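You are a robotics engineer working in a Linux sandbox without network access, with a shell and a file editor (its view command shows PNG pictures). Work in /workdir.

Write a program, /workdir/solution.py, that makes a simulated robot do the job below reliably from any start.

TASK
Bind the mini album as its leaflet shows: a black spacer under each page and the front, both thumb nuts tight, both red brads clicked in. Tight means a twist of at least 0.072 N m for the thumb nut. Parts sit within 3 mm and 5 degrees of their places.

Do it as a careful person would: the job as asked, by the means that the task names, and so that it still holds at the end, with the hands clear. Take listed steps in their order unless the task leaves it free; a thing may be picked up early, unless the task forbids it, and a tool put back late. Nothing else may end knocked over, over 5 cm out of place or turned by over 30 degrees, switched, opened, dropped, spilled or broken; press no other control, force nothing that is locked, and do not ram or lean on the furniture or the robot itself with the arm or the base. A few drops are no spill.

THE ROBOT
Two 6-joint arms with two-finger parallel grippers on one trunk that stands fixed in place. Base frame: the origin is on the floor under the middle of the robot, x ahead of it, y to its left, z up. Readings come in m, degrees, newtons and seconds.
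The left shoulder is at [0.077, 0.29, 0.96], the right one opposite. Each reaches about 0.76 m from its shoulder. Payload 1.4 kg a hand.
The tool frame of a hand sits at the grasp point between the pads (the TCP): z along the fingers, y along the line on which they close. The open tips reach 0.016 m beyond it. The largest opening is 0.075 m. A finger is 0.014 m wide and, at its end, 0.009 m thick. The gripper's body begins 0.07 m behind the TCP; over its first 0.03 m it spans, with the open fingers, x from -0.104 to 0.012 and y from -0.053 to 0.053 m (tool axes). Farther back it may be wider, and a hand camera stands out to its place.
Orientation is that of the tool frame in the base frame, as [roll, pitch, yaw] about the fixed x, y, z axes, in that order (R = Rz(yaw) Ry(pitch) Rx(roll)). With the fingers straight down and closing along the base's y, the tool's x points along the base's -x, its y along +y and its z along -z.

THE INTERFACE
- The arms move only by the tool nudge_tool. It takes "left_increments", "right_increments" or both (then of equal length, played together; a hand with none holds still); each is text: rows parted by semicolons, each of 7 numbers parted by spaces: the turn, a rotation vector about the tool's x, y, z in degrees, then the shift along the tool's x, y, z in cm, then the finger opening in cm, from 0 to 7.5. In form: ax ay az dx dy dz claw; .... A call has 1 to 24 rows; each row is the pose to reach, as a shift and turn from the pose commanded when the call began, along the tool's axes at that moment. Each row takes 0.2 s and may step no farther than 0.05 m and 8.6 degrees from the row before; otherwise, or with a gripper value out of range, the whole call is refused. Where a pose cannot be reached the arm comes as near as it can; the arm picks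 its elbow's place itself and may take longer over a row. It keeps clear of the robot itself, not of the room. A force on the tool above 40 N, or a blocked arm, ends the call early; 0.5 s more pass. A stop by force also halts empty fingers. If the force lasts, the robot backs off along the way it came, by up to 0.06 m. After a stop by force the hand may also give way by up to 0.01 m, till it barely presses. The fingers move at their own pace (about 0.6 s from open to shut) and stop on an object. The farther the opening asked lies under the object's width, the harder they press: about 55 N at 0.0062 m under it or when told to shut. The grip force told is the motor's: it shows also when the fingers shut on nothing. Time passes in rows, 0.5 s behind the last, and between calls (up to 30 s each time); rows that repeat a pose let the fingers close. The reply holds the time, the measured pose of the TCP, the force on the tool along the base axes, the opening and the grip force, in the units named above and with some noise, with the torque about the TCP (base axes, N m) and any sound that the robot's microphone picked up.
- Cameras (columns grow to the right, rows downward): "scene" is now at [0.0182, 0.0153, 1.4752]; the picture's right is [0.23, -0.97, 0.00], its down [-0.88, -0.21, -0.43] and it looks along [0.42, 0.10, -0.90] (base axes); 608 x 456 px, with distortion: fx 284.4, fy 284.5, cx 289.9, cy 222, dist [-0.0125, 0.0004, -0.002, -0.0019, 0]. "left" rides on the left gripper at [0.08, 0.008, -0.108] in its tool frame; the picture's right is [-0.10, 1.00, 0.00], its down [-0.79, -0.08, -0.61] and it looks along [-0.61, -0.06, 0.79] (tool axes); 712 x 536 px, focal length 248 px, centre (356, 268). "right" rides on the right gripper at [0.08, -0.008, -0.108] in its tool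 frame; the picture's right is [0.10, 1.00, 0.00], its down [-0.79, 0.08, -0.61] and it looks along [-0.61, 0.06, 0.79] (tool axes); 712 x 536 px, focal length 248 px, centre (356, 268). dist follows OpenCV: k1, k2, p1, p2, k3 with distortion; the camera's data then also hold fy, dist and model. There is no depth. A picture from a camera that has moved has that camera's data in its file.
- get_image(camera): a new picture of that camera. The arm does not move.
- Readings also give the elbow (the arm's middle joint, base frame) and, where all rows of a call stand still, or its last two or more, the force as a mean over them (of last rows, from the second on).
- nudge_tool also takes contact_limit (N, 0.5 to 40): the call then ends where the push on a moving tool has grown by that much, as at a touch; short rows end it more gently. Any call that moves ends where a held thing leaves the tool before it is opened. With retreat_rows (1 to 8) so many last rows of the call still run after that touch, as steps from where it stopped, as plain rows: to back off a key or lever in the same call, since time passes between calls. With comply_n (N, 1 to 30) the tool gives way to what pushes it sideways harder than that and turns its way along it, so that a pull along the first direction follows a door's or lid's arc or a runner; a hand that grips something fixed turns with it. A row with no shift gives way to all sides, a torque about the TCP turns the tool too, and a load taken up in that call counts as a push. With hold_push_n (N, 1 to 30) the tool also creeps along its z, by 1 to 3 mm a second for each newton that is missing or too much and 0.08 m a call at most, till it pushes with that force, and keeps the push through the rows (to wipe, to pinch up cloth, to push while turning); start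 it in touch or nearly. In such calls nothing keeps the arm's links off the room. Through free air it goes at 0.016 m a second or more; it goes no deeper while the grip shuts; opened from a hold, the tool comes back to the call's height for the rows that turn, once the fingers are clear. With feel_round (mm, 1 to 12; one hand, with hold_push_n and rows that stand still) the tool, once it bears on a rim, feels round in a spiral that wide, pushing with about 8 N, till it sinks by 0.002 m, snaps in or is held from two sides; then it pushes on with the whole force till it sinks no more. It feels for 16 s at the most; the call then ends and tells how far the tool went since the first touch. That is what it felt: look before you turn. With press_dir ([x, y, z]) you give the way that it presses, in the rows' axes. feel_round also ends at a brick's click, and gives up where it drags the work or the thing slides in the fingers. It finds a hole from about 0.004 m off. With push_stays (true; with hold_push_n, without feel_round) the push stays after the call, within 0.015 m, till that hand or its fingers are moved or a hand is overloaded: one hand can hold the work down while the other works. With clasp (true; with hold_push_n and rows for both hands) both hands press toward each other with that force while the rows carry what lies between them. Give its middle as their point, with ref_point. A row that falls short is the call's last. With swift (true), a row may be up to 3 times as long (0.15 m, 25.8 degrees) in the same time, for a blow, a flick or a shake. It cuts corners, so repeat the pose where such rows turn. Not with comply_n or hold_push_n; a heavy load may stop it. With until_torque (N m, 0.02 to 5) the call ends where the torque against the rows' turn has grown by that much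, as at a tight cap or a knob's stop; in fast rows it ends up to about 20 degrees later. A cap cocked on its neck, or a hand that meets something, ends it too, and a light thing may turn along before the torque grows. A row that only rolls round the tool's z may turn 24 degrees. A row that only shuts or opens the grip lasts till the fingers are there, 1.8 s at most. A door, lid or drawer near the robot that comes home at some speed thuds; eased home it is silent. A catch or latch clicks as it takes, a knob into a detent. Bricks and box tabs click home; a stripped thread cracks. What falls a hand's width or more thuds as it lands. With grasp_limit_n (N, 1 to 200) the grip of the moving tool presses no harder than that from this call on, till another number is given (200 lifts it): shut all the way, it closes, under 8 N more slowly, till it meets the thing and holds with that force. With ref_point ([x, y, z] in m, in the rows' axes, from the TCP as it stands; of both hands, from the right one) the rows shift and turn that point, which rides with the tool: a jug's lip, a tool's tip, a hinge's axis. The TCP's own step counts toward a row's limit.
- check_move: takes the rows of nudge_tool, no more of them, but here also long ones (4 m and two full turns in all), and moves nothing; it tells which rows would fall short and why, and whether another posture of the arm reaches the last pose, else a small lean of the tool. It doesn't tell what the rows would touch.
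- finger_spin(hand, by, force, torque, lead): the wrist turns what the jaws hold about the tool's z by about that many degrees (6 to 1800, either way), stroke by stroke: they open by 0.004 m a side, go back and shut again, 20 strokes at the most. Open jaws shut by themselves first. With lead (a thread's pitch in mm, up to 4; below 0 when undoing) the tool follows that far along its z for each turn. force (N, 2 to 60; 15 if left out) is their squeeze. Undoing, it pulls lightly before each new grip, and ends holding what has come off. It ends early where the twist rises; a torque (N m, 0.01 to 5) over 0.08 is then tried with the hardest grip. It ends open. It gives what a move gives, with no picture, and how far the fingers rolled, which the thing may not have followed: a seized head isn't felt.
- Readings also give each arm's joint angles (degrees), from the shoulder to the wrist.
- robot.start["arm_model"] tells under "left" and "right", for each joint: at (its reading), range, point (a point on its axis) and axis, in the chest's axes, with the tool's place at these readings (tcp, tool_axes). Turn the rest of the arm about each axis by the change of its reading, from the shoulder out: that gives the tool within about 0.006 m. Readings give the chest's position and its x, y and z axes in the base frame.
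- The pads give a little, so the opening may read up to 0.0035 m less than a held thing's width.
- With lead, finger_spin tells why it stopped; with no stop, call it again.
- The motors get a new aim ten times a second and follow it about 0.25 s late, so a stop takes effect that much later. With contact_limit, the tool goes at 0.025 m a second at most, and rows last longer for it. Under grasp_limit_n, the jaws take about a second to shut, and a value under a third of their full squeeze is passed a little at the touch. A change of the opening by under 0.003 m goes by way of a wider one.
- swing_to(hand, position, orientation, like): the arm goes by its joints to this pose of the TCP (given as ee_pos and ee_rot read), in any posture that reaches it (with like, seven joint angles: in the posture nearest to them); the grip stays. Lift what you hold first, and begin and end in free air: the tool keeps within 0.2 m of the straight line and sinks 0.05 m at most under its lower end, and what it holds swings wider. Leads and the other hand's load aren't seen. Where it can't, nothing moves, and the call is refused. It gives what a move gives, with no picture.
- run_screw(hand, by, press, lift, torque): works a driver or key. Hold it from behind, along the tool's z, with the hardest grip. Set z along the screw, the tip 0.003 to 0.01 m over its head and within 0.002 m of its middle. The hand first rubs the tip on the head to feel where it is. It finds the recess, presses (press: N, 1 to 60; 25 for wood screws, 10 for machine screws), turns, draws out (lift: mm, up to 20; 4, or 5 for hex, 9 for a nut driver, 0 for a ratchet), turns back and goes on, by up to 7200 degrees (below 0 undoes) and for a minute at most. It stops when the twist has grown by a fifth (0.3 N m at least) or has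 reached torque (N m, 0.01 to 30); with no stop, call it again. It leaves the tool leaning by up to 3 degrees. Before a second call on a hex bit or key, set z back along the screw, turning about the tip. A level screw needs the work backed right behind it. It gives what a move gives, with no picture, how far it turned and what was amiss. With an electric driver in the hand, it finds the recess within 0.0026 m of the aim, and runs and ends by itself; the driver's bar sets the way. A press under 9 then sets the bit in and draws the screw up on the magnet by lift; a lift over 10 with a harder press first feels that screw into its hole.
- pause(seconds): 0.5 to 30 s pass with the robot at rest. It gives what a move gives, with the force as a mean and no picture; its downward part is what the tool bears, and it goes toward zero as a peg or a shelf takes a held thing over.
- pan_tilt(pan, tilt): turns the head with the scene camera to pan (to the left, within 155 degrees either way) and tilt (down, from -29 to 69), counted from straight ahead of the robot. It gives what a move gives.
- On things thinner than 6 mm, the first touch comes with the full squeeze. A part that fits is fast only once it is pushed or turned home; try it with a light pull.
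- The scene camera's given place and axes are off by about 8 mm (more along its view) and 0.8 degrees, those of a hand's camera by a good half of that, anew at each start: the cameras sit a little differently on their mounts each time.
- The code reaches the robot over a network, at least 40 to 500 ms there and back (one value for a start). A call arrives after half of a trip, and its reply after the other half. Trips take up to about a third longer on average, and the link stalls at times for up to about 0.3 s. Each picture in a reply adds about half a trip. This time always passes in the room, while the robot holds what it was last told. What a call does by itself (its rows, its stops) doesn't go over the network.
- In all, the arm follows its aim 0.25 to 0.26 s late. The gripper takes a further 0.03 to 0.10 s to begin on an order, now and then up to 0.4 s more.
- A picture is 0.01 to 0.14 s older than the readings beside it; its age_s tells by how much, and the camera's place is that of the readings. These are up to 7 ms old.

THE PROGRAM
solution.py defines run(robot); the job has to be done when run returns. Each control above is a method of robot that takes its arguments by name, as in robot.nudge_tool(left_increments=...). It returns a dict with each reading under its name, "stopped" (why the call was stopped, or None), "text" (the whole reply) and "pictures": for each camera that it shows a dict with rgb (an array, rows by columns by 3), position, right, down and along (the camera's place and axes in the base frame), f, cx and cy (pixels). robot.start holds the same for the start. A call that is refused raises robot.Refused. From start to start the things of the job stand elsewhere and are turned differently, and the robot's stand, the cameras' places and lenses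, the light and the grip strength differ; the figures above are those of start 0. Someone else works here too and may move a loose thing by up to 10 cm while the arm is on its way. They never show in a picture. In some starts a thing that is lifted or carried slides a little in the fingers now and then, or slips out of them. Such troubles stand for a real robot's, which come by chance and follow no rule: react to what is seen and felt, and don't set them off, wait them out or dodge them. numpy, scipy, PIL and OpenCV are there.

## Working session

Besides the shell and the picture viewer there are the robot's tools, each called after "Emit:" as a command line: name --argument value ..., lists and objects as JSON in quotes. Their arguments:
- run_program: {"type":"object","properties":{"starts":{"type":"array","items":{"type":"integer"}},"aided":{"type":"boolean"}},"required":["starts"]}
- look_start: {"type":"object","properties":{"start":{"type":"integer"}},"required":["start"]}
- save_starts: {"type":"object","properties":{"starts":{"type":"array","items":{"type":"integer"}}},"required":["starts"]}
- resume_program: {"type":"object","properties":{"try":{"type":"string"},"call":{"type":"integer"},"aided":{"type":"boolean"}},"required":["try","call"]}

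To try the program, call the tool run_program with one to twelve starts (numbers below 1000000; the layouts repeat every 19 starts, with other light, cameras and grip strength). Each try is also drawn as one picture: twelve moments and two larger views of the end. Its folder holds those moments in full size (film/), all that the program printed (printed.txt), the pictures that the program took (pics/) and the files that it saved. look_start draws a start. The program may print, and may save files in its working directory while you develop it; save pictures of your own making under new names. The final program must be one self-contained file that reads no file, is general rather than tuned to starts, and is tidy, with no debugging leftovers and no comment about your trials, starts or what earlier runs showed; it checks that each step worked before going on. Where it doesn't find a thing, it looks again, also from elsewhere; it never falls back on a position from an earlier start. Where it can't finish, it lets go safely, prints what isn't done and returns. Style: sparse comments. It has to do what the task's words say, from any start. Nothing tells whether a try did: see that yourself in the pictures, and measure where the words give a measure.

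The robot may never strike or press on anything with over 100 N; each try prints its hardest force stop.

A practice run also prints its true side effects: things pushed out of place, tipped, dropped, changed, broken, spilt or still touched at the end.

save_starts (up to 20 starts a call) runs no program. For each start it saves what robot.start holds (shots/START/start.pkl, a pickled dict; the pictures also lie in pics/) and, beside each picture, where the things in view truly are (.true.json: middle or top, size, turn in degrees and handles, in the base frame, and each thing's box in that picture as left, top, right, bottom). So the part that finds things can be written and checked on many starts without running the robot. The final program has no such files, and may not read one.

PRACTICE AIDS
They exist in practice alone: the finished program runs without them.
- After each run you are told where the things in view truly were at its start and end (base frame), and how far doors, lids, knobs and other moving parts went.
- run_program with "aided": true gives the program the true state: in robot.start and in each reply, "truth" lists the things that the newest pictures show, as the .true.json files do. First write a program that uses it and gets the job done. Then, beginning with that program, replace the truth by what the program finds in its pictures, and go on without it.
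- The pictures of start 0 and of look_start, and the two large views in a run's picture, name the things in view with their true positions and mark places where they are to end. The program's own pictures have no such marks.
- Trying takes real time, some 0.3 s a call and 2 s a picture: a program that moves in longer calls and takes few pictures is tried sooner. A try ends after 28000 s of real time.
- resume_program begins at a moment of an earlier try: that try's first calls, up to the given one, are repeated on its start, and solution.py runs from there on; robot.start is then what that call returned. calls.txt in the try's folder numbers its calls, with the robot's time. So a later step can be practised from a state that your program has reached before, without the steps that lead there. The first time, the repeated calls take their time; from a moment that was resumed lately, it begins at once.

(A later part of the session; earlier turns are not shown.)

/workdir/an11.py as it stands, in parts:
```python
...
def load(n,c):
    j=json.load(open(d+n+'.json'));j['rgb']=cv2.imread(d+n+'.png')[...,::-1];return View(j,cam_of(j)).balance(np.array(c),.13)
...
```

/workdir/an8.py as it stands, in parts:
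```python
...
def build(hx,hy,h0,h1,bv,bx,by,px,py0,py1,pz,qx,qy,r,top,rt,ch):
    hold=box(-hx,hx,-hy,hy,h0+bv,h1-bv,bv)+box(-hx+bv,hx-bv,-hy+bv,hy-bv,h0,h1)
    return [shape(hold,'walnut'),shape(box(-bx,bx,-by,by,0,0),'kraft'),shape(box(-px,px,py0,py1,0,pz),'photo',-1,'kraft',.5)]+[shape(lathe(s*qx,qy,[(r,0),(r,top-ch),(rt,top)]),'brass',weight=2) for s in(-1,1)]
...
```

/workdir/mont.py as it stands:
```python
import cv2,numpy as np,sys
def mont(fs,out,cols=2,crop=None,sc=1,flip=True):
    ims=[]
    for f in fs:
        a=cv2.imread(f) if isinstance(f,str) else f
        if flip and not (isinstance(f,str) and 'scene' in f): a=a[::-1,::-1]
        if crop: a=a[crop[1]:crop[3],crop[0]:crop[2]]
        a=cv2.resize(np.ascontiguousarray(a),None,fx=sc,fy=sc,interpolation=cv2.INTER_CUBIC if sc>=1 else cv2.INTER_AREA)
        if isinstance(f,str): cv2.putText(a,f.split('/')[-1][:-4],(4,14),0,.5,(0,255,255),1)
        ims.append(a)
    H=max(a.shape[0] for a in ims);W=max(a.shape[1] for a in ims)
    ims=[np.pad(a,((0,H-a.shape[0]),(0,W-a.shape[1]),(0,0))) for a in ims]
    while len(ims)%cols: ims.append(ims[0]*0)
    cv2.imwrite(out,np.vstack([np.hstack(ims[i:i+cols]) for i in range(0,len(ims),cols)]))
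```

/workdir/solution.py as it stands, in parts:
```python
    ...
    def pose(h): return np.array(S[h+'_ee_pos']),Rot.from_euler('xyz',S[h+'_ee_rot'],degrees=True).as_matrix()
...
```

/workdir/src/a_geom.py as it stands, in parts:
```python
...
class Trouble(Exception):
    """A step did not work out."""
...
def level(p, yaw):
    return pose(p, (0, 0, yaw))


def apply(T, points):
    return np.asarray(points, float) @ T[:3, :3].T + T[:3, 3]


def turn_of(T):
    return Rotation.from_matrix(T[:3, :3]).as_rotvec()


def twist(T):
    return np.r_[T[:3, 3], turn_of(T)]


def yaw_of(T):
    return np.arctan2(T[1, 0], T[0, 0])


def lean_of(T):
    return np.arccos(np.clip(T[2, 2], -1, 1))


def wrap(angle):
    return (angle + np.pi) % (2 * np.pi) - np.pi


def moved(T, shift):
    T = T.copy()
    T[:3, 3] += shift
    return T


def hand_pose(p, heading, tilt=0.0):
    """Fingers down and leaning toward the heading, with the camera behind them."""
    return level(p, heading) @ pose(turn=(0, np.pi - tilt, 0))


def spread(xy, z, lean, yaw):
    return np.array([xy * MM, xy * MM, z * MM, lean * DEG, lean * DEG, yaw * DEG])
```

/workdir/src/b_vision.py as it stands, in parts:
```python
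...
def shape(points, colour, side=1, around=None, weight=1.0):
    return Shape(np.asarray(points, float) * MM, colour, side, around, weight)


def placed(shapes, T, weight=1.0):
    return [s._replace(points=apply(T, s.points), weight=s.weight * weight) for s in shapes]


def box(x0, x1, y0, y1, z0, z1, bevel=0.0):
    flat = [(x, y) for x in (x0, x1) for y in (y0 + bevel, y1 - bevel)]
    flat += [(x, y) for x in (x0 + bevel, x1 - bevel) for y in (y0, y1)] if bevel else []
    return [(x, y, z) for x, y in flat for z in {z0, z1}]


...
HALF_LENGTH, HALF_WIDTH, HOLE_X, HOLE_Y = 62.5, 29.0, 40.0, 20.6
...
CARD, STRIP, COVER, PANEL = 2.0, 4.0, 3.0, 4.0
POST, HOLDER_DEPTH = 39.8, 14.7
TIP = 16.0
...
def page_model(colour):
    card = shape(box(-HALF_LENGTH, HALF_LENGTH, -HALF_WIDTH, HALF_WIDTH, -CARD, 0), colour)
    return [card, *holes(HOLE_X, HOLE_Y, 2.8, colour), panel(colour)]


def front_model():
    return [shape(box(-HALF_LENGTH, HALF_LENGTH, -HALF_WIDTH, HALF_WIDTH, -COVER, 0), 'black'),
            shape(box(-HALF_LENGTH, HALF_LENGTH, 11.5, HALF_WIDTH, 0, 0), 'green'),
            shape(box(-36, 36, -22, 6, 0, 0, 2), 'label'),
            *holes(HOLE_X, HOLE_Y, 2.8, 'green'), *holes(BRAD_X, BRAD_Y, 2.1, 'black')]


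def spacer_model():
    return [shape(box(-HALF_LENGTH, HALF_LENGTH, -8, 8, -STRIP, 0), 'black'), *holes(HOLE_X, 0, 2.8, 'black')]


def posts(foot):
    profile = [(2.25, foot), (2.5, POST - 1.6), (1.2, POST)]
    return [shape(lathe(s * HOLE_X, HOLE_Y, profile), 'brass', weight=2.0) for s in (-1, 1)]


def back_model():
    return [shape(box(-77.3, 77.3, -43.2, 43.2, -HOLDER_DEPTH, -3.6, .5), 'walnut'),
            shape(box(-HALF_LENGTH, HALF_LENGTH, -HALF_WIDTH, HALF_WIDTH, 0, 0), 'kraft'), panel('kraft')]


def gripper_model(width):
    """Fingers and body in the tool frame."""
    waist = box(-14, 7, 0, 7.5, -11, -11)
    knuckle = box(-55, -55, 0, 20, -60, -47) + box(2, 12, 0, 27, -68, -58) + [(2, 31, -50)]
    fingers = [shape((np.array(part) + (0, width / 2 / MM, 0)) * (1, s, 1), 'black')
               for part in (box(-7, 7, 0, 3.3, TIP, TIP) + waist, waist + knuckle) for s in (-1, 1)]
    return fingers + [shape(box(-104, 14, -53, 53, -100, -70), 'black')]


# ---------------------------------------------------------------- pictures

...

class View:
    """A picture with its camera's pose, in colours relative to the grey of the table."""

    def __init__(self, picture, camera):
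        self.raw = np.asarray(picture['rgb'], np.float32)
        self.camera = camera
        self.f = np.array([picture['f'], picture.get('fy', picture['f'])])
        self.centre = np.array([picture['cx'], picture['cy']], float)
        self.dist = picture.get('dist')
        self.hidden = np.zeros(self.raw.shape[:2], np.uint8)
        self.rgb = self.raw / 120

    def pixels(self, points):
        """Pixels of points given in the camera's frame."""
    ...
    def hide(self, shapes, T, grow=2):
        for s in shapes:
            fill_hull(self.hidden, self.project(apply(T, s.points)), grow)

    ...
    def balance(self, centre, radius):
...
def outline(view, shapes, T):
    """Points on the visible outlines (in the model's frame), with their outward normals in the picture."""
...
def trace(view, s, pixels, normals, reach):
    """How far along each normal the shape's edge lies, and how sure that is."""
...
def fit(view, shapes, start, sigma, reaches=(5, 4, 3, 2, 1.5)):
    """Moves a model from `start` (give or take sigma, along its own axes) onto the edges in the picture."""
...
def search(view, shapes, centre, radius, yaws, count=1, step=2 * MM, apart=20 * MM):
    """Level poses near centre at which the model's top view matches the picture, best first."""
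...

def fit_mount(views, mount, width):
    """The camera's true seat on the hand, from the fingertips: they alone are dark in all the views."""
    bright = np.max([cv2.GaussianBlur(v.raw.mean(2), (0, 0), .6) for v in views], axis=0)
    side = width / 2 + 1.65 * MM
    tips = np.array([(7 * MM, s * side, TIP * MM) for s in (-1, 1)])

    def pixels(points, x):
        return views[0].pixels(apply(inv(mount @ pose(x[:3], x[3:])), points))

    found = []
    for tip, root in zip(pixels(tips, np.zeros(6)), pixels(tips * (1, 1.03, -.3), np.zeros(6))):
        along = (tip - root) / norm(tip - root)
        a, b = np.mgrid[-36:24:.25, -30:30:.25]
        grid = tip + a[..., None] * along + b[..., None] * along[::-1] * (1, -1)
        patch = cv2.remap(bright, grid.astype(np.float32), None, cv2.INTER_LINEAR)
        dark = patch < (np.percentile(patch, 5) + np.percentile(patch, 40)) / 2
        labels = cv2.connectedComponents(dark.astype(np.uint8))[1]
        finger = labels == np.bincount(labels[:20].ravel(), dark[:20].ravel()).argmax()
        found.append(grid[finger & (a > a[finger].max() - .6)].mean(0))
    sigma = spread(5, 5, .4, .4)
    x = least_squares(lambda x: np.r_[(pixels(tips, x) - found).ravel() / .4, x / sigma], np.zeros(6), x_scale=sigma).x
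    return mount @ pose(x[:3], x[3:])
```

View /workdir/v/a.png

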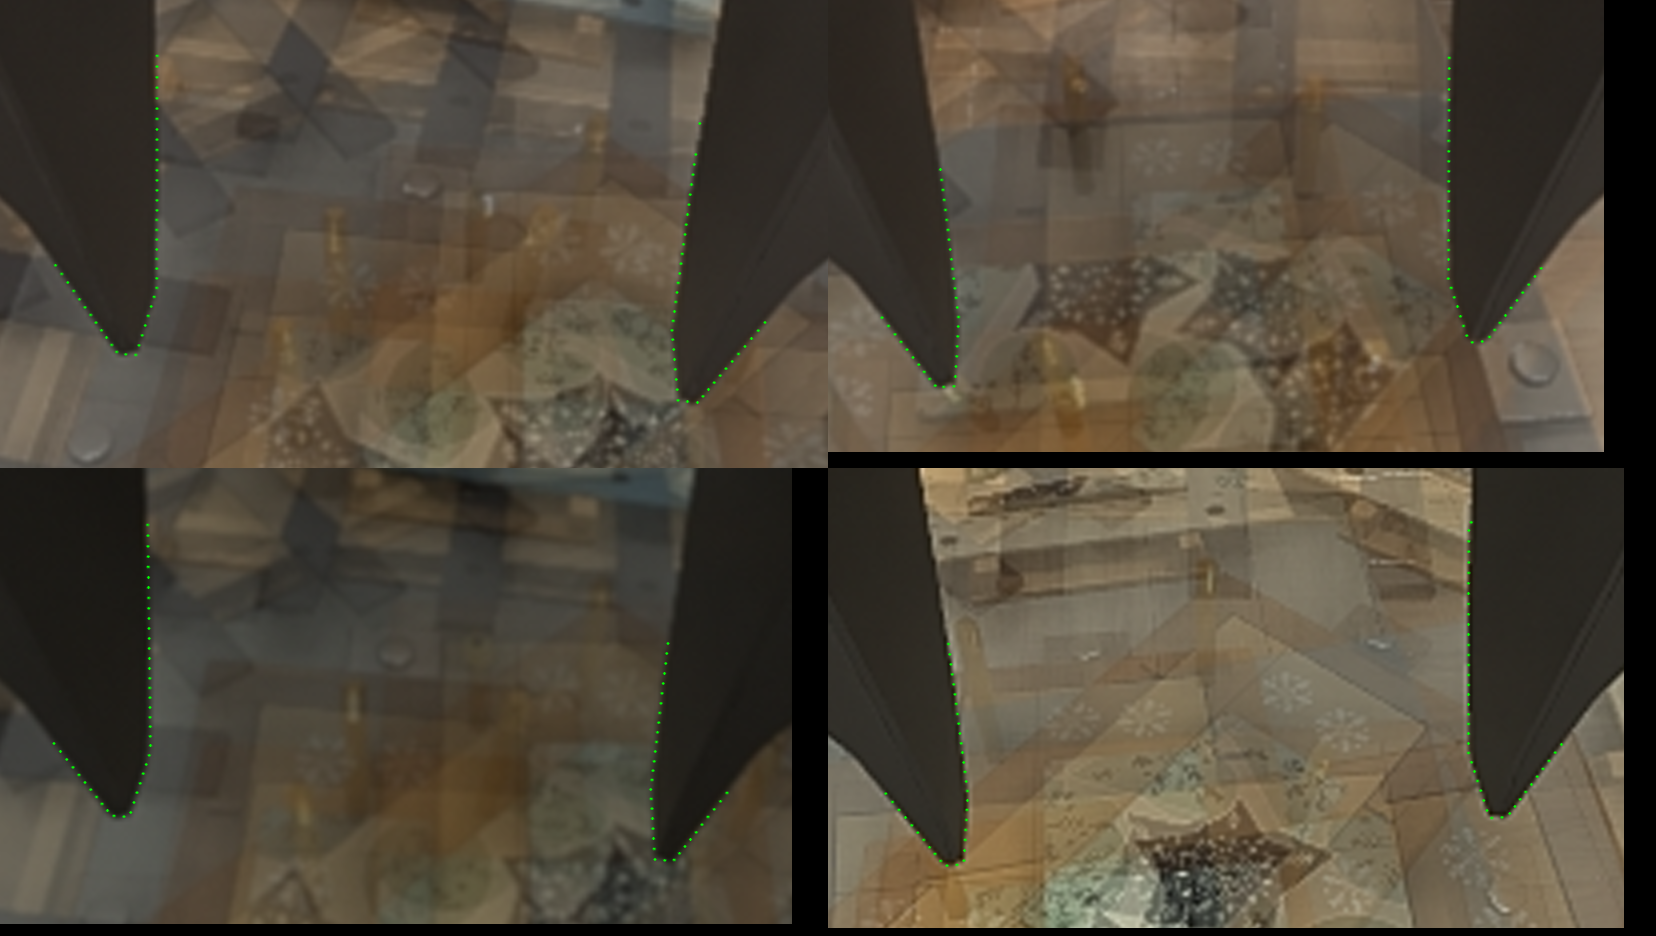

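```bash
cd /workdir; python3 - <<'E'
s=open('src/b_vision.py').read()
a=s.index('def gripper_model');b=s.index('# ---------------------------------------------------------------- pictures')
s=s[:a]+'''def gripper_model(width):
    """Fingers and body in the tool frame; only the fingertips are true enough to measure by."""
    tip = box(-5.9, 5.9, 0, 2.65, TIP, TIP) + box(-27.2, 6.2, 0, 7.2, -11, -11)
    root = box(-26, 7, 0, 8, -9, -9) + box(-55, -55, 0, 20, -60, -47) + box(2, 12, 0, 27, -68, -58) + [(2, 31, -50)]
    fingers = [shape((np.array(part) + (0, width / 2 / MM + .2, 0)) * (1, s, 1), 'black', side)
               for part, side in ((tip, 1), (root, 0)) for s in (-1, 1)]
    return fingers + [shape(box(-104, 14, -53, 53, -100, -70), 'black', 0)]


'''+s[b:]
s=s[:s.index('\n\ndef fit_mount')]
s=s.replace("""        self.raw = np.asarray(picture['rgb'], np.float32)
        self.camera""","""        self.picture = picture
        self.raw = np.asarray(picture['rgb'], np.float32)
        self.camera""")
s=s.replace('''class View:''','''def camera_of(picture):
    axes = np.array([picture['right'], picture['down'], picture['along']], float).T
    return pose(picture['position'], Rotation.from_matrix(axes).as_rotvec())


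class View:''')
open('src/b_vision.py','w').write(s)
E
cat > src/c_motion.py <<'E'


# ---------------------------------------------------------------- the arms

JOINTS = [0, 1, 3, 4, 5, 6]
OPEN = .075
FRICTION = np.array([.18, .45, .35, .3, .3, .35]) * DEG     # how far each joint trails its aim
PLAY = .14 * DEG                                            # how far the first link trails its motor
PLATE_EDGE, PLATE_TOP = .171, -.105                         # the mounting plate, in the chest's frame
CAMERA_BOX = np.array(box(62, 98, -26, 26, -126, -90)) * MM
# Errors of an arm's readings: joint zeros, sag, place of the base, seat of the gripper, and a passing rest.
PASSING = spread(.8, .8, .35, .2)
ERRORS = np.r_[[2 * DEG] * 9, [12 * MM] * 3, spread(1.5, 1.5, .6, .6), PASSING]


class Arm:
    """One arm with its camera. It learns its own errors, so that poses here are true ones."""

    def __init__(self, robot, side):
        self.robot, self.side = robot, side
        start = robot.start
        model = start['arm_model'][side]
        self.chest = pose(start['chest position'], Rotation.from_matrix(np.array(start['chest axes']).T).as_rotvec())
        axes = np.array(model['axis'], float)[JOINTS] @ self.chest[:3, :3].T
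        self.axes = axes / norm(axes, axis=1)[:, None]
        self.points = apply(self.chest, np.array(model['point'])[JOINTS])
        self.zero = np.radians(model['at'])[JOINTS]
        self.low, self.high = np.radians(model['range'])[JOINTS].T
        self.home = self.chest @ pose(model['tcp'], Rotation.from_matrix(np.array(model['tool_axes']).T).as_rotvec())
        self.errors, self.doubt = np.zeros(len(ERRORS)), np.diag(ERRORS ** 2)
        self.q, self.read = self.zero, self.home
        self.slack, self.lag = np.zeros(6), 0.0
        self.claw = OPEN
        self.calibrated = False
        self.sense(start)
        self.mount = inv(self.read) @ camera_of(start['pictures'][side])

    def chain(self, q):
        """The tool's pose at joint angles q, and its Jacobian."""
        T, axes, points = np.eye(4), [], []
        for axis, point, angle in zip(self.axes, self.points, q - self.zero):
            axes.append(T[:3, :3] @ axis)
            points.append(apply(T, point))
            step = pose(turn=axis * angle)
            step[:3, 3] = point - step[:3, :3] @ point
            T = T @ step
        T = T @ self.home
        return T, np.vstack([np.cross(axes, T[:3, 3] - points).T, np.transpose(axes)])

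    def actual(self, q, errors=None):
        e = self.errors if errors is None else errors
        q = q + e[:6]
        q[1:4] += e[6:9] * self.chain(q)[1][2, 1:4]
        T = self.chain(q)[0] @ pose(e[12:15], e[15:18])
        T[:3, :3] = pose(turn=e[21:24])[:3, :3] @ T[:3, :3]
        return moved(T, e[9:12] + e[18:21])

    def link(self):
        return self.q - np.eye(6)[0] * PLAY * self.lag

    def tool(self):
        return self.actual(self.link())

    def solve(self, target, seed=None, model=None):
        """Joint angles for a pose of the tool, or None if it is out of reach."""
        model = model or self.actual
        q = self.guess(target) if seed is None else seed
        for _ in range(25):
            T = model(q)
            miss = np.r_[target[:3, 3] - T[:3, 3], turn_of(target @ T.T)]
            if norm(miss) < 3e-5:
                return q
            J = self.chain(q)[1]
            step = np.linalg.solve(J.T @ J + 1e-6 * np.eye(6), J.T @ miss)
            q = np.clip(q + step * min(1, .5 / abs(step).max()), self.low, self.high)
        return None

    def guess(self, target):
        def bearings(T):
            out = T[:3, 3] - self.points[0]
            return np.arctan2(out[1], out[0]), wrap(np.arctan2(-T[0, 1], T[1, 1]) - np.arctan2(out[1], out[0]))

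        q = np.array([0, 45, 85, 45, 90, 0]) * DEG
        change = np.subtract(bearings(target), bearings(self.chain(q)[0]))
        q[[0, 5]] += wrap(change) * np.sign(self.axes[[0, 5], 2])
        return np.clip(q, self.low, self.high)

    def ease(self, target, width=OPEN):
        """How far (in degrees) a pose keeps from the joints' limits; negative if it cannot be taken."""
        q = self.solve(target)
        if q is None:
            return -1.0
        hand = np.vstack([s.points for s in gripper_model(width)] + [CAMERA_BOX])
        for T in (target, self.chain(q)[0]):
            x, _, z = apply(inv(self.chest) @ T, hand).T
            if np.maximum(x - PLATE_EDGE, z - PLATE_TOP).min() < 8 * MM:
                return -1.0
        room = np.minimum(q - self.low, self.high - q) / DEG
        return min(room.min(), (self.high[2] - q[2]) / DEG, q[2] / DEG - 12)

    def sense(self, reply):
        turn = Rotation.from_euler('xyz', reply[self.side + '_ee_rot'], degrees=True).as_rotvec()
        read = pose(reply[self.side + '_ee_pos'], turn)
        q = np.radians(reply[self.side + '_joint angles'])[JOINTS]
        finer = self.solve(read, q, lambda q: self.chain(q)[0])
        q = q if finer is None or abs(finer - q).max() > .5 * DEG else finer
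        way = twist(inv(self.read) @ read)
        keep = np.exp(-norm(way[:3]) / .08 - norm(way[3:]) / .5)
        fade = np.r_[np.ones(18), np.full(6, keep)]
        fresh = np.r_[np.full(6, (.05 * DEG) ** 2 * (1 - keep)), np.zeros(12), PASSING ** 2 * (1.03 - keep ** 2)]
        self.errors = self.errors * fade
        self.doubt = self.doubt * np.outer(fade, fade) + np.diag(fresh)
        self.lag = np.clip(self.lag + (q[0] - self.q[0]) / PLAY, -1, 1)
        self.q, self.read, self.reply = q, read, reply
        self.width = reply[self.side + '_gripper_width']

    def send(self, rows, **options):
        """Plays poses given in the tool's frame; tells why the call was stopped, if it was."""
        text = ';'.join(' '.join('%.4f' % v for v in (*turn_of(T) / DEG, *T[:3, 3] * 100, self.claw * 100)) for T in rows)
        self.sense(self.robot.nudge_tool(**{self.side + '_increments': text}, **options))
        return self.reply['stopped']

    def step(self, goal, pace, **options):
        """One call toward the link angles `goal`, on a straight line, making up for friction and play."""
        goal = goal.copy()
        change = goal - self.link()
        goal[0] = goal[0] + PLAY * np.sign(change[0]) if abs(change[0]) > .035 * DEG else self.q[0]
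        turning = abs(goal - self.q) > np.r_[.01, .04, .04, .08, .08, .1] * DEG
        begin = self.q + self.slack * FRICTION
        aim = goal + np.where(turning, .2 * self.slack + .8 * np.sign(change), self.slack) * FRICTION
        first, last = self.chain(begin)[0], self.chain(aim)[0]
        way = [self.chain(begin + t * (aim - begin))[0] for t in np.linspace(0, 1, 9)]
        angle = max(norm(turn_of(inv(a) @ b)) for a, b in zip(way, way[1:])) * 8
        count = int(np.ceil(max(norm((last - first)[:3, 3]) / pace, angle / (7 * DEG), 1e-3)))
        speeds = np.r_[.5, np.ones(count - 1), .35, .15] if count > 1 or norm((last - first)[:3, 3]) > 3 * MM else np.ones(1)
        shares = (np.cumsum(speeds) / speeds.sum())[:24]
        rows = []
        for t in shares:
            T = self.chain(begin + t * (aim - begin))[0]
            T[:3, 3] = first[:3, 3] + t * (last - first)[:3, 3]
            rows.append(inv(first) @ T)
        before = self.q
        stopped = self.send(rows, **options)
        lead = np.clip((begin + shares[-1] * (aim - begin) - self.q) / FRICTION, -1, 1)
        self.slack = np.where(abs(self.q - before) > .2 * DEG, np.sign(self.q - before), lead)
        return stopped

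    def miss(self, target):
        off = twist(inv(target) @ self.tool())
        return max(norm(off[:3]), norm(off[3:]) * .05)

    def go(self, target, within=4 * MM, pace=35 * MM, tries=5):
        for _ in range(tries):
            goal = self.solve(target)
            if goal is None:
                raise Trouble('a pose is out of reach')
            stopped = self.step(goal, pace)
            if stopped:
                raise Trouble('the %s arm was stopped: %s' % (self.side, stopped))
            if self.miss(target) < within:
                break

    def rise(self, height):
        """Straight up to a height, as far as the arm reaches."""
        gap = height - self.tool()[2, 3]
        while gap > 3 * MM and self.solve(moved(self.tool(), (0, 0, gap))) is None:
            gap -= 5 * MM
        if gap > 3 * MM:
            self.go(moved(self.tool(), (0, 0, gap)), tries=1, pace=20 * MM)

    def grip(self, width, force=None):
        self.claw = float(np.clip(width, 0, OPEN))
        return self.send([np.eye(4)] * 2, **({'grasp_limit_n': force} if force else {}))

    def look(self, table):
        tool = self.tool()
        view = View(self.robot.get_image(camera=self.side)['pictures'][self.side], tool @ self.mount)
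        view.hide(gripper_model(self.width), tool)
        return view.balance(np.r_[tool[:2, 3], table], .15)

    def learn(self, view, found, known):
        """A thing known to be at `known` was found elsewhere: that is the arm's own error (a Kalman step)."""
        relative = inv(view.camera) @ found.T
        noise = 5 * inv(found.info + np.diag(spread(50, 50, 30, 30) ** -2)) + np.diag(spread(.15, .25, .1, .05) ** 2)

        def offset(errors):
            return twist(inv(known) @ self.actual(self.link(), errors) @ self.mount @ relative)

        errors = self.errors
        for again in range(3):
            here = offset(errors)
            H = np.stack([offset(errors + d) - here for d in np.eye(len(errors)) * 1e-5], 1) / 1e-5
            news = here + H @ (self.errors - errors)
            surprise = news @ np.linalg.solve(H @ self.doubt @ H.T + noise, news)
            if surprise > 25 and not again:
                self.doubt[18:, 18:] += np.diag(PASSING ** 2) * surprise / 12
            gain = self.doubt @ H.T @ inv(H @ self.doubt @ H.T + noise)
            errors = self.errors - gain @ news
        self.errors, self.doubt = errors, self.doubt - gain @ H @ self.doubt
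        view.camera = self.tool() @ self.mount

    def seat_camera(self, views):
        """Finds the camera's true seat on the hand from the open fingers, which stand out in the mean of the views."""
        mean = View(dict(views[0].picture, rgb=np.mean([v.raw for v in views], axis=0)), self.mount)
        fingers = placed(gripper_model(OPEN), inv(self.mount))
        found = fit(mean, fingers, self.mount, spread(5, 5, .4, .4), (14, 12, 10, 7, 5, 3, 2, 1.5))
        if found.score < .7:
            return False
        self.mount = self.mount @ inv(found.T) @ self.mount
        return True
E
python3 - <<'E'
import cv2
a=cv2.imread('/workdir/runs/002_start0/pics/031_scene.png');cv2.imwrite('/workdir/v/a.png',cv2.resize(a,None,fx=2,fy=2,interpolation=cv2.INTER_CUBIC))
E
tail -12 runs/002_start0/solution.py
```

```text
    robot.get_image(camera='right')
    go('right',(.377,-.026,.83),down(45,0))
    robot.get_image(camera='right')
    go('right',(.377,-.026,.83),down(-45,0))
    robot.get_image(camera='right')
    go('right',(.5,-.13,.83),down(55,0))
    robot.get_image(camera='right')
    go('right',(.6,-.05,.82),down(25,35))
    robot.get_image(camera='right')
    go('right',(.63,-.03,.80),down(25,40))
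    robot.get_image(camera='right')
    robot.get_image(camera='scene')
```

View /workdir/v/a.png

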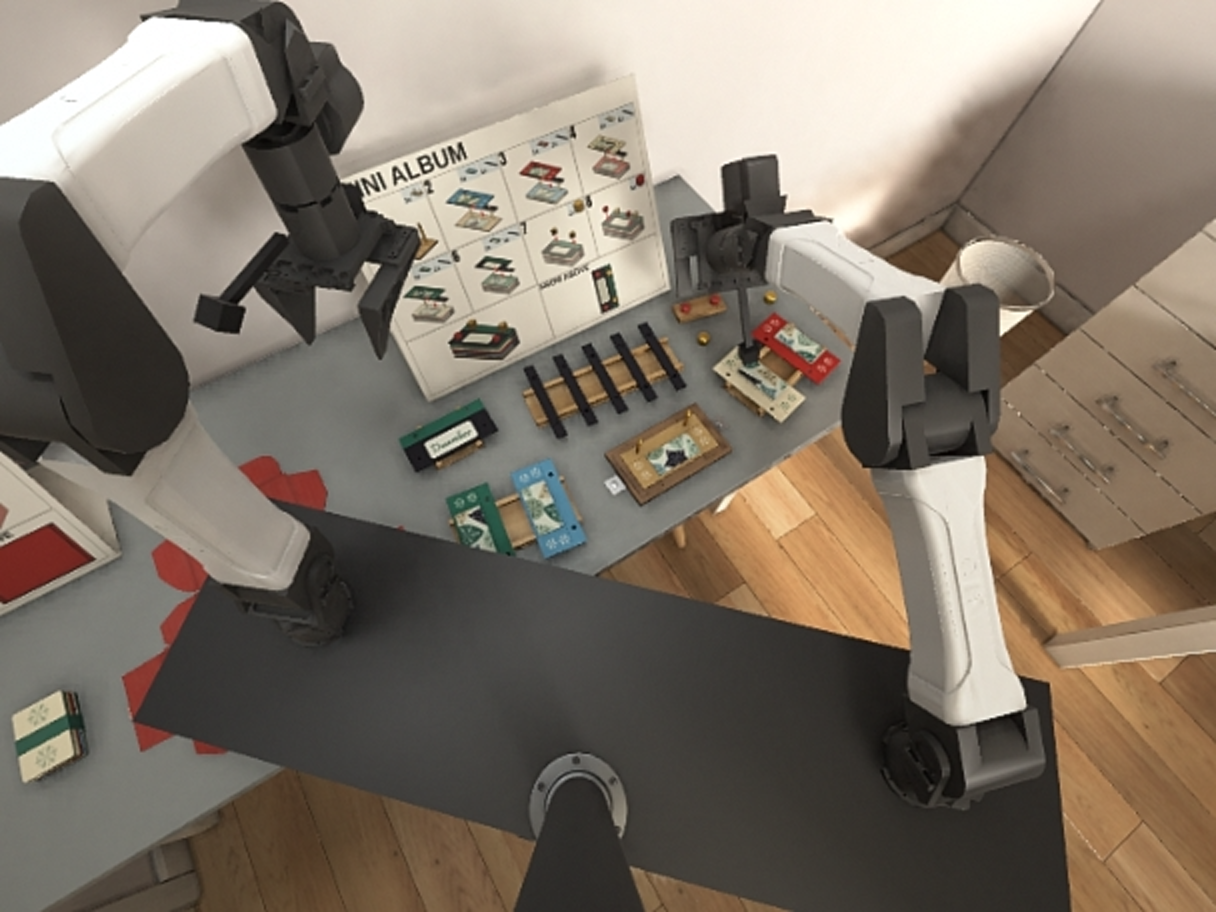

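```bash
cd /workdir; python3 - <<'E'
s=open('src/c_motion.py').read()
s=s.replace('''        keep = np.exp(-norm(way[:3]) / .08 - norm(way[3:]) / .5)
        fade = np.r_[np.ones(18), np.full(6, keep)]
        fresh = np.r_[np.full(6, (.05 * DEG) ** 2 * (1 - keep)), np.zeros(12), PASSING ** 2 * (1.03 - keep ** 2)]
        self.errors = self.errors * fade
        self.doubt = self.doubt * np.outer(fade, fade) + np.diag(fresh)
''','''        self.forget(np.exp(-norm(way[:3]) / .08 - norm(way[3:]) / .5))
''')
s=s.replace('''    def send(self''','''    def forget(self, keep):
        fade = np.r_[np.ones(18), np.full(6, keep)]
        fresh = np.r_[np.full(6, (.05 * DEG) ** 2 * (1 - keep)), np.zeros(12), PASSING ** 2 * (1.03 - keep ** 2)]
        self.errors = self.errors * fade
        self.doubt = self.doubt * np.outer(fade, fade) + np.diag(fresh)

    def send(self''')
s=s.replace('''        view.hide(gripper_model(self.width), tool)
''','''        view.link = self.link()
        view.hide(gripper_model(self.width), tool)
''')
s=s.replace("self.actual(self.link(), errors) @ self.mount @ relative","self.actual(view.link, errors) @ self.mount @ relative")
s=s.replace("view.camera = self.tool() @ self.mount","view.camera = self.actual(view.link) @ self.mount")
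s=s.replace("        self.calibrated = False\n","        self.calibrated = self.parked = False\n        self.held = None\n")
open('src/c_motion.py','w').write(s)
s=open('src/b_vision.py').read()
s=s.replace("        self.camera = camera\n","        self.camera, self.link = camera, None\n")
s+='''

def measure(view, shapes, guess, radius=0.0, turn=12):
    """A fit from the guess, or from the best match within radius and so many degrees of it."""
    if radius:
        yaws = yaw_of(guess) + np.arange(-turn, turn + 1, 4) * DEG
        guess = search(view, shapes, guess[:3, 3], radius, yaws)[0][1]
        guess = fit(view, shapes, guess, spread(6, 8, 3, 4), (12, 10, 8, 6, 4, 3)).T
    return fit(view, shapes, guess, spread(3, 3, 1.5, 2), (7, 5, 4, 3, 2, 1.5))


def best_of(fits):
    return max(fits, key=lambda f: f.score)
'''
open('src/b_vision.py','w').write(s)
E
cat > src/d_task.py <<'E'


# ---------------------------------------------------------------- the job

PAGES = ('blue', 'red', 'cream', 'green')       # the leaflet's order, from the back up
HALF_TURN = level((0, 0, 0), np.pi)
ALL_ROUND = np.arange(0, 360, 6) * DEG
BITE = 5.5 * MM                                 # how far the fingertips reach below a part's top face
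GOOD = .72                                      # share of an outline that has to be found


def above(T, height):
    return moved(T, (0, 0, height))


def apart(A, B):
    return norm((A - B)[:2, 3])


def lowest(hand):
    return apply(hand, np.array(box(-6, 6, 0, 0, TIP, TIP)) * MM)[:, 2].min()


def grip_pose(offset, heading, tilt, depth):
    """The hand in a thing's frame, its fingertips at x = offset and reaching down to z = -depth."""
    hand = hand_pose((0, 0, 0), heading, tilt)
    tips = apply(hand, (0, 0, TIP * MM))
    return moved(hand, (offset - tips[0], -tips[1], -depth - lowest(hand)))


class Sheet:
    """A flat part that goes on the posts."""

    def __init__(self, name, shapes, width, thickness):
        self.name, self.shapes, self.width, self.thickness = name, shapes, width * MM, thickness * MM
        self.strip = name == 'spacer'
        self.holes = np.array([(s * HOLE_X, 0 if self.strip else HOLE_Y, -thickness) for s in (-1, 1)]) * MM
        self.T = None

    def grips(self):
        """Ways to hold it clear of the rails it lies on, each with its cost."""
        for heading in (0, np.pi):
            for tilt in (15, 20, 25, 30, 35) if self.strip else (-15, -10, 0, 10, 15, 20, 25, 30):
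                for offset in (0,) if self.strip else (0, -48, 48):
                    yield abs(tilt - 10) * .4 + abs(offset) * .4, grip_pose(offset * MM, heading, tilt * DEG, BITE)


class Job:
    def __init__(self, robot):
        self.robot = robot
        self.arms = [Arm(robot, 'right'), Arm(robot, 'left')]
        self.album = self.table = None
        self.stack, self.height = back_model(), 0.0
        self.vacant = []
        self.sheets = []
        for name in PAGES + ('front',):
            sheet = (front_model(), 2 * HALF_WIDTH, COVER) if name == 'front' else (page_model(name), 2 * HALF_WIDTH, CARD)
            self.sheets += [Sheet('spacer', spacer_model(), 16, STRIP), Sheet(name, *sheet)]

    # ------------------------------------------------------------ getting about

    def travel(self, arm, target):
        safe = self.album[2, 3] + 68 * MM
        if apart(arm.tool(), target) > 30 * MM or norm(turn_of(inv(arm.tool()) @ target)) > 15 * DEG:
            arm.rise(safe)
            high = above(target, max(safe - target[2, 3], 0))
            arm.go(target if arm.solve(high) is None else high, 12 * MM)
        arm.go(target)

    def park(self, arm):
        if not arm.parked:
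            if self.album is not None:
                arm.rise(self.album[2, 3] + 110 * MM)
            arm.go(arm.chest @ hand_pose((.25, .37 if arm.side == 'left' else -.37, .04), 0), 20 * MM)
            arm.parked = True

    def use(self, arm):
        for other in self.arms:
            if other is not arm:
                self.park(other)
        arm.parked = False
        if not arm.calibrated:
            self.calibrate(arm)

    # ------------------------------------------------------------ looking

    def overview(self):
        for arm in self.arms:
            self.park(arm)
        picture = self.robot.get_image(camera='scene')['pictures']['scene']
        view = View(picture, camera_of(picture))
        view.hide([shape(box(0, PLATE_EDGE / MM, -400, 400, PLATE_TOP / MM, PLATE_TOP / MM), 'black')], self.arms[0].chest, 3)
        for arm in self.arms:
            view.hide([shape(box(-110, 110, -70, 70, -250, 20), 'black')], arm.tool())
        return view

    def find_album(self):
        view = self.overview()
        middle = self.arms[0].chest[:3, 3] + (.42, 0, -.2)
        view.balance(middle, .25)
        starts = [search(view, self.stack, middle + (0, 0, z), .22, ALL_ROUND[::2], step=3 * MM)[0][1] for z in (-.04, 0, .04)]
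        found = best_of(fit(view, self.stack, T @ flip, spread(15, 30, .3, 5), (5, 4, 3, 3, 2, 1.5))
                        for T in starts for flip in (np.eye(4), HALF_TURN))
        if found.score < .5:
            raise Trouble('the album is not in view')
        self.album = level(found.T[:3, 3], yaw_of(found.T))
        self.table = self.album[2, 3] - HOLDER_DEPTH * MM
        self.survey(self.sheets, view)

    def survey(self, sheets, view=None):
        """Where the loose sheets lie, by the scene camera."""
        view = (view or self.overview()).balance(self.album[:3, 3], .25)
        view.hide(back_model()[:1], self.album)
        for name in ('front',) + PAGES + ('spacer',):
            alike = [s for s in sheets if s.name == name]
            if alike:
                found = search(view, alike[0].shapes, self.album[:3, 3], .4, ALL_ROUND, len(alike), apart=38 * MM)
                for sheet, (score, T) in zip(alike, sorted(found, key=lambda f: -f[1][0, 3])):
                    sheet.T = T if score > .12 else None
                    view.hide(sheet.shapes[:1], T)

    def album_model(self):
        return self.stack + posts(self.height / MM)

    def calibrate(self, arm):
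        """Views of the album from several sides tell the arm's errors."""
        centre = self.album[:3, 3]
        out = centre - arm.points[0]
        bearing = np.arctan2(out[1], out[0])
        seen = []
        for ahead, aside, height, turn, tilt in ((0, 0, 120, 0, 0), (-20, 40, 90, 75, 15), (60, 0, 95, 0, 25),
                                                 (-20, -40, 90, -75, 15), (-40, 0, 85, 0, 0)):
            spot = apply(level(centre, bearing), np.array([ahead, aside, height]) * MM)
            arm.go(hand_pose(spot, bearing + turn * DEG, tilt * DEG), 15 * MM)
            view = arm.look(self.table)
            flips = (np.eye(4),) if self.height else (np.eye(4), HALF_TURN)
            seen.append((view, [measure(view, self.album_model(), self.album @ flip, 50 * MM) for flip in flips]))
        side = int(np.argmax(np.sum([[f.score for f in fits] for _, fits in seen], axis=0)))
        good = [(view, fits[side]) for view, fits in seen if fits[side].score > GOOD]
        if len(good) < 3 or not arm.seat_camera([view for view, _ in seen]):
            raise Trouble('the %s camera does not make out the album' % arm.side)
        self.album = self.album @ HALF_TURN if side else self.album
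        for view, found in good:
            arm.forget(0)
            arm.learn(view, found, self.album)
        arm.calibrated = True

    def sight_album(self, arm, view):
        found = measure(view, self.album_model(), self.album)
        if found.score < GOOD + .08:
            found = best_of([found, measure(view, self.album_model(), self.album, 15 * MM, 4)])
        if found.score > GOOD - .1:
            arm.learn(view, found, self.album)
        return found.score > GOOD - .1

    def sight(self, arm, sheet, radii):
        view = arm.look(self.table)
        if self.height:
            view.hide(self.album_model(), self.album)
        for radius, turn in radii:
            flips = (np.eye(4),) if sheet.strip or not radius else (np.eye(4), HALF_TURN)
            found = best_of(measure(view, sheet.shapes, sheet.T @ flip, radius, turn) for flip in flips)
            if found.score > GOOD and found.seen > 80:
                sheet.T = found.T
                return True
        return False

    def sight_held(self, arm, sheet):
        """Measures how the sheet sits in the fingers, and gives the view with the sheet masked."""
        view = arm.look(self.table)
        if abs(arm.width - sheet.width) > 5 * MM:
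            raise Trouble('the %s is not in the fingers' % sheet.name)
        guess = arm.tool() @ arm.held
        found = measure(view, sheet.shapes, guess)
        if found.score < GOOD + .1:
            starts = [guess @ pose((x * MM, 0, 0), (0, a * DEG, 0)) for x in (-6, 0, 6) for a in (-12, -6, 0, 6, 12)]
            found = best_of([found] + [measure(view, sheet.shapes, T) for T in starts])
        if found.score < GOOD - .1:
            raise Trouble('the %s is not seen in the fingers' % sheet.name)
        arm.held = inv(arm.tool()) @ found.T
        view.hide(sheet.shapes, found.T)
        return view

    # ------------------------------------------------------------ the sheets

    def seat(self, sheet):
        return pose((0, HOLE_Y * MM - sheet.holes[0, 1], self.height + sheet.thickness))

    def plan(self, sheet, start, goals):
        """The cheapest way to carry a sheet from start to one of the goals: cost, arm, grip and goal."""
        ways = []
        for arm in self.arms:
            for cost, grip in sheet.grips():
                def ease(T):
                    return min(arm.ease(above(T @ grip, h), min(sheet.width + 20 * MM, OPEN)) for h in (0, 55 * MM))

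                first = ease(start)
                for goal in goals if first > 3 else ():
                    room = min(first, ease(goal))
                    if room > 3:
                        ways.append((cost + 200 / room + 6 * arm.parked, arm, grip, goal))
        return min(ways, key=lambda way: way[0], default=None)

    def take(self, arm, sheet, grip):
        """Picks a sheet up; False if it does not lie as it was thought to."""
        self.use(arm)
        arm.claw = min(sheet.width + 20 * MM, OPEN)
        self.travel(arm, above(sheet.T @ grip, 45 * MM))
        before = sheet.T
        if not self.sight(arm, sheet, ((22 * MM, 12), (130 * MM, 90))):
            sheet.T = None
            return False
        if apart(before, sheet.T) > 30 * MM or abs(wrap(yaw_of(before) - yaw_of(sheet.T))) > 15 * DEG:
            return False
        arm.go(above(sheet.T @ grip, 14 * MM), 2 * MM, tries=2)
        before = sheet.T
        if not self.sight(arm, sheet, ((0, 0), (12 * MM, 8))) or apart(before, sheet.T) > 8 * MM:
            return False
        arm.go(sheet.T @ grip, .8 * MM, tries=3)
        arm.grip(0, 30)
        if abs(arm.width - sheet.width) > 4 * MM:
            arm.grip(min(sheet.width + 20 * MM, OPEN))
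            return False
        arm.held = inv(arm.tool()) @ sheet.T
        arm.go(above(arm.tool(), 12 * MM), tries=1, pace=10 * MM)
        return True

    def let_go(self, arm, sheet):
        arm.grip(sheet.width + 8 * MM)
        arm.held = None
        arm.go(above(arm.tool(), 25 * MM), tries=1, pace=12 * MM)

    def lay_down(self, arm, sheet, goal):
        arm.go(above(goal @ inv(arm.held), 12 * MM), 2 * MM, pace=20 * MM)
        self.sight_held(arm, sheet)
        arm.go(goal @ inv(arm.held), MM, tries=3)
        self.let_go(arm, sheet)
        sheet.T = goal

    def hole_offsets(self, arm, sheet):
        """From the posts' tips to the underside of the holes."""
        holes = apply(inv(self.album) @ arm.tool() @ arm.held, sheet.holes)
        return holes[np.argsort(holes[:, 0])] - np.array([(s * HOLE_X, HOLE_Y, POST) for s in (-1, 1)]) * MM

    def thread(self, arm, sheet, goal):
        """Brings the holes over the posts' tips and lowers the sheet down the posts."""
        def hand(gap, aside=0.0):
            shift = self.album[:3, :3] @ (0, aside, POST * MM - self.height + gap)
            return moved(goal, shift) @ inv(arm.held)

        def check():
            self.sight_album(arm, self.sight_held(arm, sheet))
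            return self.hole_offsets(arm, sheet)

        self.travel(arm, hand(16 * MM, -15 * MM))
        check()
        for _ in range(4):
            for gap in (8, 3, 2.5, 2, 2):
                arm.go(hand(gap * MM), .5 * MM, tries=1 if gap > 3 else 3)
                if norm(check()[:, :2], axis=1).max() < .6 * MM and gap <= 3:
                    break
            arm.go(hand(-6 * MM), tries=1, pace=3 * MM)
            off = check()
            if off[:, 2].max() < -2.5 * MM and norm(off[:, :2], axis=1).max() < 1.6 * MM:
                break
            arm.go(above(arm.tool(), 14 * MM), tries=1, pace=8 * MM)
            check()
        else:
            raise Trouble('the %s does not go on the posts' % sheet.name)
        floor = self.album[2, 3] + self.height + (STRIP * MM if sheet.strip else 0) + 1.2 * MM
        end = goal @ inv(arm.held)
        end = above(end, max(floor - lowest(end), 0))
        arm.go(end, tries=1, pace=8 * MM)
        check()
        arm.go(above(arm.tool(), end[2, 3] - arm.tool()[2, 3]), tries=1, pace=8 * MM)
        self.let_go(arm, sheet)

    def lies_home(self, arm, sheet, goal):
        view = arm.look(self.table)
        found = fit(view, sheet.shapes, goal, spread(1, 5, 3, .5), (8, 6, 4, 3, 2, 1.5))
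        relative = inv(view.camera) @ found.T
        view.hide(sheet.shapes, found.T)
        self.sight_album(arm, view)
        off = twist(inv(goal) @ view.camera @ relative)
        return found.score > GOOD - .1 and norm(off[:3]) < 2.5 * MM and norm(off[3:]) < 4 * DEG

    def bind(self, sheet):
        seat = self.album @ self.seat(sheet)
        goals = [seat, seat @ HALF_TURN] if sheet.strip else [seat]
        for _ in range(8):
            if sheet.T is None:
                self.survey(self.sheets[self.sheets.index(sheet):])
                continue
            way = self.plan(sheet, sheet.T, goals)
            direct = way is not None
            if not direct:
                places = [T @ flip for T in self.vacant if apart(T, sheet.T) > .05 for flip in (np.eye(4), HALF_TURN)]
                way = self.plan(sheet, sheet.T, [T for T in places if self.plan(sheet, T, goals)])
            if way is None:
                raise Trouble('the %s lies out of reach' % sheet.name)
            _, arm, grip, goal = way
            if not self.take(arm, sheet, grip):
                continue
            place = sheet.T
            if not direct:
                self.lay_down(arm, sheet, goal)
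                continue
            self.thread(arm, sheet, goal)
            if not self.lies_home(arm, sheet, goal):
                print('not home', sheet.name)
            if not sheet.strip:
                self.vacant.append(place)
            self.stack = self.stack + placed(sheet.shapes, self.seat(sheet), .5)
            self.height += sheet.thickness
            return
        raise Trouble('the %s could not be fetched' % sheet.name)

    def work(self):
        self.find_album()
        for sheet in self.sheets:
            self.bind(sheet)
        for arm in self.arms:
            self.park(arm)


def run(robot):
    Job(robot).work()
E
cat > src/z_debug.py <<'E'


# ---- dev only
import pickle, traceback, time as _time
np.set_printoptions(suppress=True, linewidth=200, precision=2)
_U = spread(1, 1, 1, 1)
_S = dict(n=0, job=None, depth=0, t=0)
_LOG = []


def _p(*a):
    print('%5.0f' % _S['t'], ' ' * _S['depth'], *a, flush=True)


def _draw(view, items, sc=2, pad=25):
    im = cv2.resize(np.clip(view.rgb[..., ::-1] * 125, 0, 255).astype('u1'), None, fx=sc, fy=sc, interpolation=cv2.INTER_CUBIC); U = []
    for shapes, C, hidden in items:
        keep = view.hidden; view.hidden = hidden
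        for s, p, n in outline(view, shapes, C):
            if len(p) < 3: continue
            u = view.pixels(apply(C, p)); o, w = trace(view, s, u, n, 2); U.append(u)
            for a, b, c in zip(u, o, w): cv2.circle(im, tuple(np.round(((a + .5) * sc - .5) * 4).astype(int)), 3, (0, 255, 0) if c > .3 and abs(b) < 1 else (0, 0, 255), -1, cv2.LINE_AA, 2)
        view.hidden = keep
    return im


def _flush():
    v = _S.get('view')
    if v is not None and v.fits:
        items = [(s, C, h) for sc, s, C, h in v.fits.values()]
        im = _draw(v, items)
        cv2.imwrite('o%03d.jpg' % v.num, im if v.dist is not None else im[::-1, ::-1][230:, 200:-200], [1, 85])
    _S['view'] = None


_init0 = View.__init__
def _init(self, picture, camera):
    _init0(self, picture, camera); _flush(); _S['n'] += 1; self.num = _S['n']; self.fits = {}; _S['view'] = self
View.__init__ = _init
_fit0 = fit
def fit(view, shapes, start, sigma, reaches=(5, 4, 3, 2, 1.5)):
    f = _fit0(view, shapes, start, sigma, reaches)
    k = (shapes[0].colour, len(shapes))
    if reaches[-1] <= 1.5:
        if f.score >= view.fits.get(k, (0,))[0]: view.fits[k] = (f.score, shapes, inv(view.camera) @ f.T, view.hidden.copy())
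        _LOG.append(('fit', view.num, k, view.camera, start, f))
        if _S.get('quiet') != view.num or 1: _S.setdefault('fits', []).append((view.num, k[0], round(f.score, 2), f.seen, twist(inv(start) @ f.T) / _U))
    return f
_look0 = Arm.look
def _look(self, table):
    v = _look0(self, table)
    _LOG.append(('look', v.num, self.side, v.picture if _KEEP else None, v.camera, self.tool(), self.mount, self.width, self.q, self.lag, self.read, self.held, table, _S['t']))
    return v
Arm.look = _look
_KEEP = False


def _fits():
    F = _S.pop('fits', [])
    best = {}
    for f in F: best.setdefault(f[:2], []).append(f)
    for k, L in best.items():
        b = max(L, key=lambda f: f[2]); _p('  o%03d' % b[0], *b[1:], '(%d fits)' % len(L) if len(L) > 1 else '')


def _wrap(cls, name, after=None, before=None, nest=True):
    if not hasattr(cls, name): return
    f0 = getattr(cls, name)
    def f(self, *a, **k):
        if before: _fits(); _p(name, before(self, *a, **k))
        _S['depth'] += nest
        try: r = f0(self, *a, **k)
        except Trouble as e:
            _fits(); _p(name, 'TROUBLE', e); raise
        finally: _S['depth'] -= nest
        if after: _fits(); _p(name, '->', after(self, r, *a, **k))
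        return r
    setattr(cls, name, f)


def _xyz(T): return 'None' if T is None else '%s yaw %.1f lean %.1f' % (np.round(T[:3, 3] * 1000, 1), yaw_of(T) / DEG, lean_of(T) / DEG)
_sense0 = Arm.sense
def _sense(self, reply):
    _sense0(self, reply); _S['t'] = reply['t']
    _LOG.append(('sense', self.side, self.q, self.read, reply[self.side + '_wrist_force'], reply[self.side + '_wrist_torque'], self.width, reply['t']))
    txt = reply['text']
    for line in txt.split('\n'):
        if any(w in line.lower() for w in ('reach', 'sound', 'click', 'thud', 'crack', 'heard', 'stop', 'spin', 'twist', 'felt', 'turned')): _p('TEXT', line[:260])
    if reply['stopped']: _p('STOPPED', reply['stopped'])
Arm.sense = _sense
_step0 = Arm.step
def _step(self, goal, pace, **k):
    q0, s0 = self.link(), self.slack
    r = _step0(self, goal, pace, **k)
    _LOG.append(('step', self.side, q0, goal, self.link(), s0))
    _S['steps'] = _S.get('steps', 0) + 1
    return r
Arm.step = _step
def _goafter(self, r, target, *a, **k):
    T = self.tool(); n = _S.pop('steps', 0)
    return '%s x%d off %s %s F %s w %.1f' % (np.round(target[:3, 3] * 1000), n, (T - target)[:3, 3] * 1000, turn_of(T @ inv(target)) / DEG, self.reply[self.side + '_wrist_force'], self.width * 1000)
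_wrap(Arm, 'go', _goafter, nest=False)
_wrap(Arm, 'grip', lambda s, r, *a, **k: 'w %.1f f %s' % (s.width * 1000, s.reply[s.side + '_grip_force']), nest=False)
_learn0 = Arm.learn
def _learn(self, view, found, known):
    rel = inv(view.camera) @ found.T; b = twist(inv(known) @ self.actual(view.link) @ self.mount @ rel) / _U
    _learn0(self, view, found, known); _fits()
    _p('learn', b, '->', twist(inv(known) @ view.camera @ rel) / _U)
Arm.learn = _learn
_wrap(Job, 'calibrate', lambda s, r, a: '%s J %s sag %s base %s tool %s' % (a.side, a.errors[:6] / DEG, a.errors[6:9] / DEG, a.errors[9:12] / MM, a.errors[12:18] / _U))
_wrap(Job, 'find_album', lambda s, r: _xyz(s.album))
_wrap(Job, 'survey', lambda s, r, sheets, *a: '\n' + '\n'.join('      %s %s' % (h.name, _xyz(h.T)) for h in sheets))
_wrap(Job, 'plan', lambda s, r, sheet, *a: r and '%s cost %.0f %s grip %s tilt %.0f' % (sheet.name, r[0], r[1].side, np.round(r[2][:3, 3] * 1000), np.degrees(np.arcsin(r[2][2, 0])) * -1), nest=False)
_wrap(Job, 'sight', lambda s, r, arm, sheet, *a: '%s %s' % (r, _xyz(sheet.T)), nest=False)
_wrap(Job, 'hole_offsets', lambda s, r, *a: (r / MM).ravel(), nest=False)
_wrap(Job, 'take', lambda s, r, *a: r)
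_wrap(Job, 'lies_home', lambda s, r, *a: r)
_wrap(Job, 'bind', None, lambda s, sheet: '==== ' + sheet.name)
exec(_EXTRA) if '_EXTRA' in globals() else None
_run0 = run
def run(robot):
    try: _run0(robot)
    except Exception: _fits(); print(traceback.format_exc())
    _flush(); pickle.dump([tuple(tuple(x) if isinstance(x, Fit) else x for x in l) for l in _LOG], open('log.pkl', 'wb'))
E
cat > build.sh <<'E'
#!/bin/bash
# build.sh dev|final
cd /workdir
if [ "$1" = final ]; then cat src/[a-y]_*.py > solution.py; else cat src/[a-z]_*.py $2 > solution.py; fi
python3 -m py_compile solution.py && wc -l solution.py
E
chmod +x build.sh; ./build.sh dev
cat > an15.py <<'E'
from lib import *
import time,sys
class R:
    def __init__(s,n): s.start=pickle.load(open(f'shots/{n}/start.pkl','rb'))
    def get_image(s,camera): return s.start
for n in range(0,19):
    r=R(n);j=Job(r)
    for a in j.arms:a.parked=True
    tr=json.load(open(f'shots/{n}/pics/000_scene.true.json'));tr=tr if isinstance(tr,list) else tr['things']
    j.album=level((.377,-.026,.7595),-45*DEG);out=[];t=time.time()
    P=sorted([x for x in tr if x['name']=='album page'],key=lambda x:x['centre'][0])
    S=[x for x in tr if x['name']=='spacer strip'];F=[x for x in tr if x['name']=='album front']
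    for sh,x in [(j.sheets[0],S[0]),(j.sheets[0],S[-1])]+[(j.sheets[1],p) for p in P]+[(j.sheets[-1],f) for f in F]:
        seat=j.album@j.seat(sh);w=j.plan(sh,level(np.r_[x['centre'][:2],.761],x['yaw']*DEG),[seat,seat@HALF_TURN] if sh.strip else [seat])
        out.append('None' if w is None else '%s%d/%d(%d)'%(w[1].side[0],round(-np.degrees(np.arcsin(w[2][2,0]))),w[2][0,3]*1000,w[0]))
    if len(P)==4:
        w=j.plan(j.sheets[1],level(np.r_[P[0]['centre'][:2],.761],P[0]['yaw']*DEG),[level(np.r_[P[1]['centre'][:2],.761],P[1]['yaw']*DEG)]);out.append('via '+('None' if w is None else '%s%d/%d(%d)'%(w[1].side[0],round(-np.degrees(np.arcsin(w[2][2,0]))),w[2][0,3]*1000,w[0])))
    print(n,out,round(time.time()-t,1),flush=True)
E
timeout 500 python3 an15.py
```

```text
1026 solution.py
0 ['l15/-4(12)', 'r20/-5(18)', 'None', 'l15/-4(20)', 'r10/-2(12)', 'r20/-5(17)', 'l10/-2(11)', 'via l-10/-50(38)'] 55.2
1 ['l15/-4(12)', 'r25/-6(19)', 'None', 'r0/0(22)', 'r10/-2(12)', 'r20/-5(16)', 'l10/-2(11)', 'via l-10/-2(19)'] 61.5
2 ['l15/-4(12)', 'r20/-5(19)', 'l15/-52(45)', 'l10/-2(13)', 'r10/-2(12)', 'r20/-5(16)', 'l10/-2(11)', 'via l-10/-50(38)'] 57.0
3 ['l15/-4(12)', 'r25/-6(19)', 'None', 'l15/-4(17)', 'r10/-2(11)', 'r15/-4(14)', 'l10/-2(11)', 'via l-10/-50(38)'] 58.2
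4 ['l15/-4(12)', 'r25/-6(20)', 'None', 'l10/-2(12)', 'r10/-2(12)', 'r15/-4(15)', 'l10/-2(11)', 'via l-10/-50(39)'] 62.7
5 ['l15/-4(12)', 'r30/-7(22)', 'l30/-56(61)', 'l10/-2(11)', 'r10/-2(13)', 'r20/-5(16)', 'l10/-2(11)', 'via l-10/-50(39)'] 58.7
6 ['l15/-4(12)', 'r25/-6(19)', 'None', 'l15/-4(16)', 'r10/-2(12)', 'r15/-4(14)', 'l10/-2(11)', 'via l-10/-50(39)'] 59.5
7 ['l15/-4(12)', 'r30/-7(22)', 'None', 'l15/-4(31)', 'r10/-2(12)', 'r15/-4(15)', 'l10/-2(11)', 'via l-10/-2(19)'] 60.7
```

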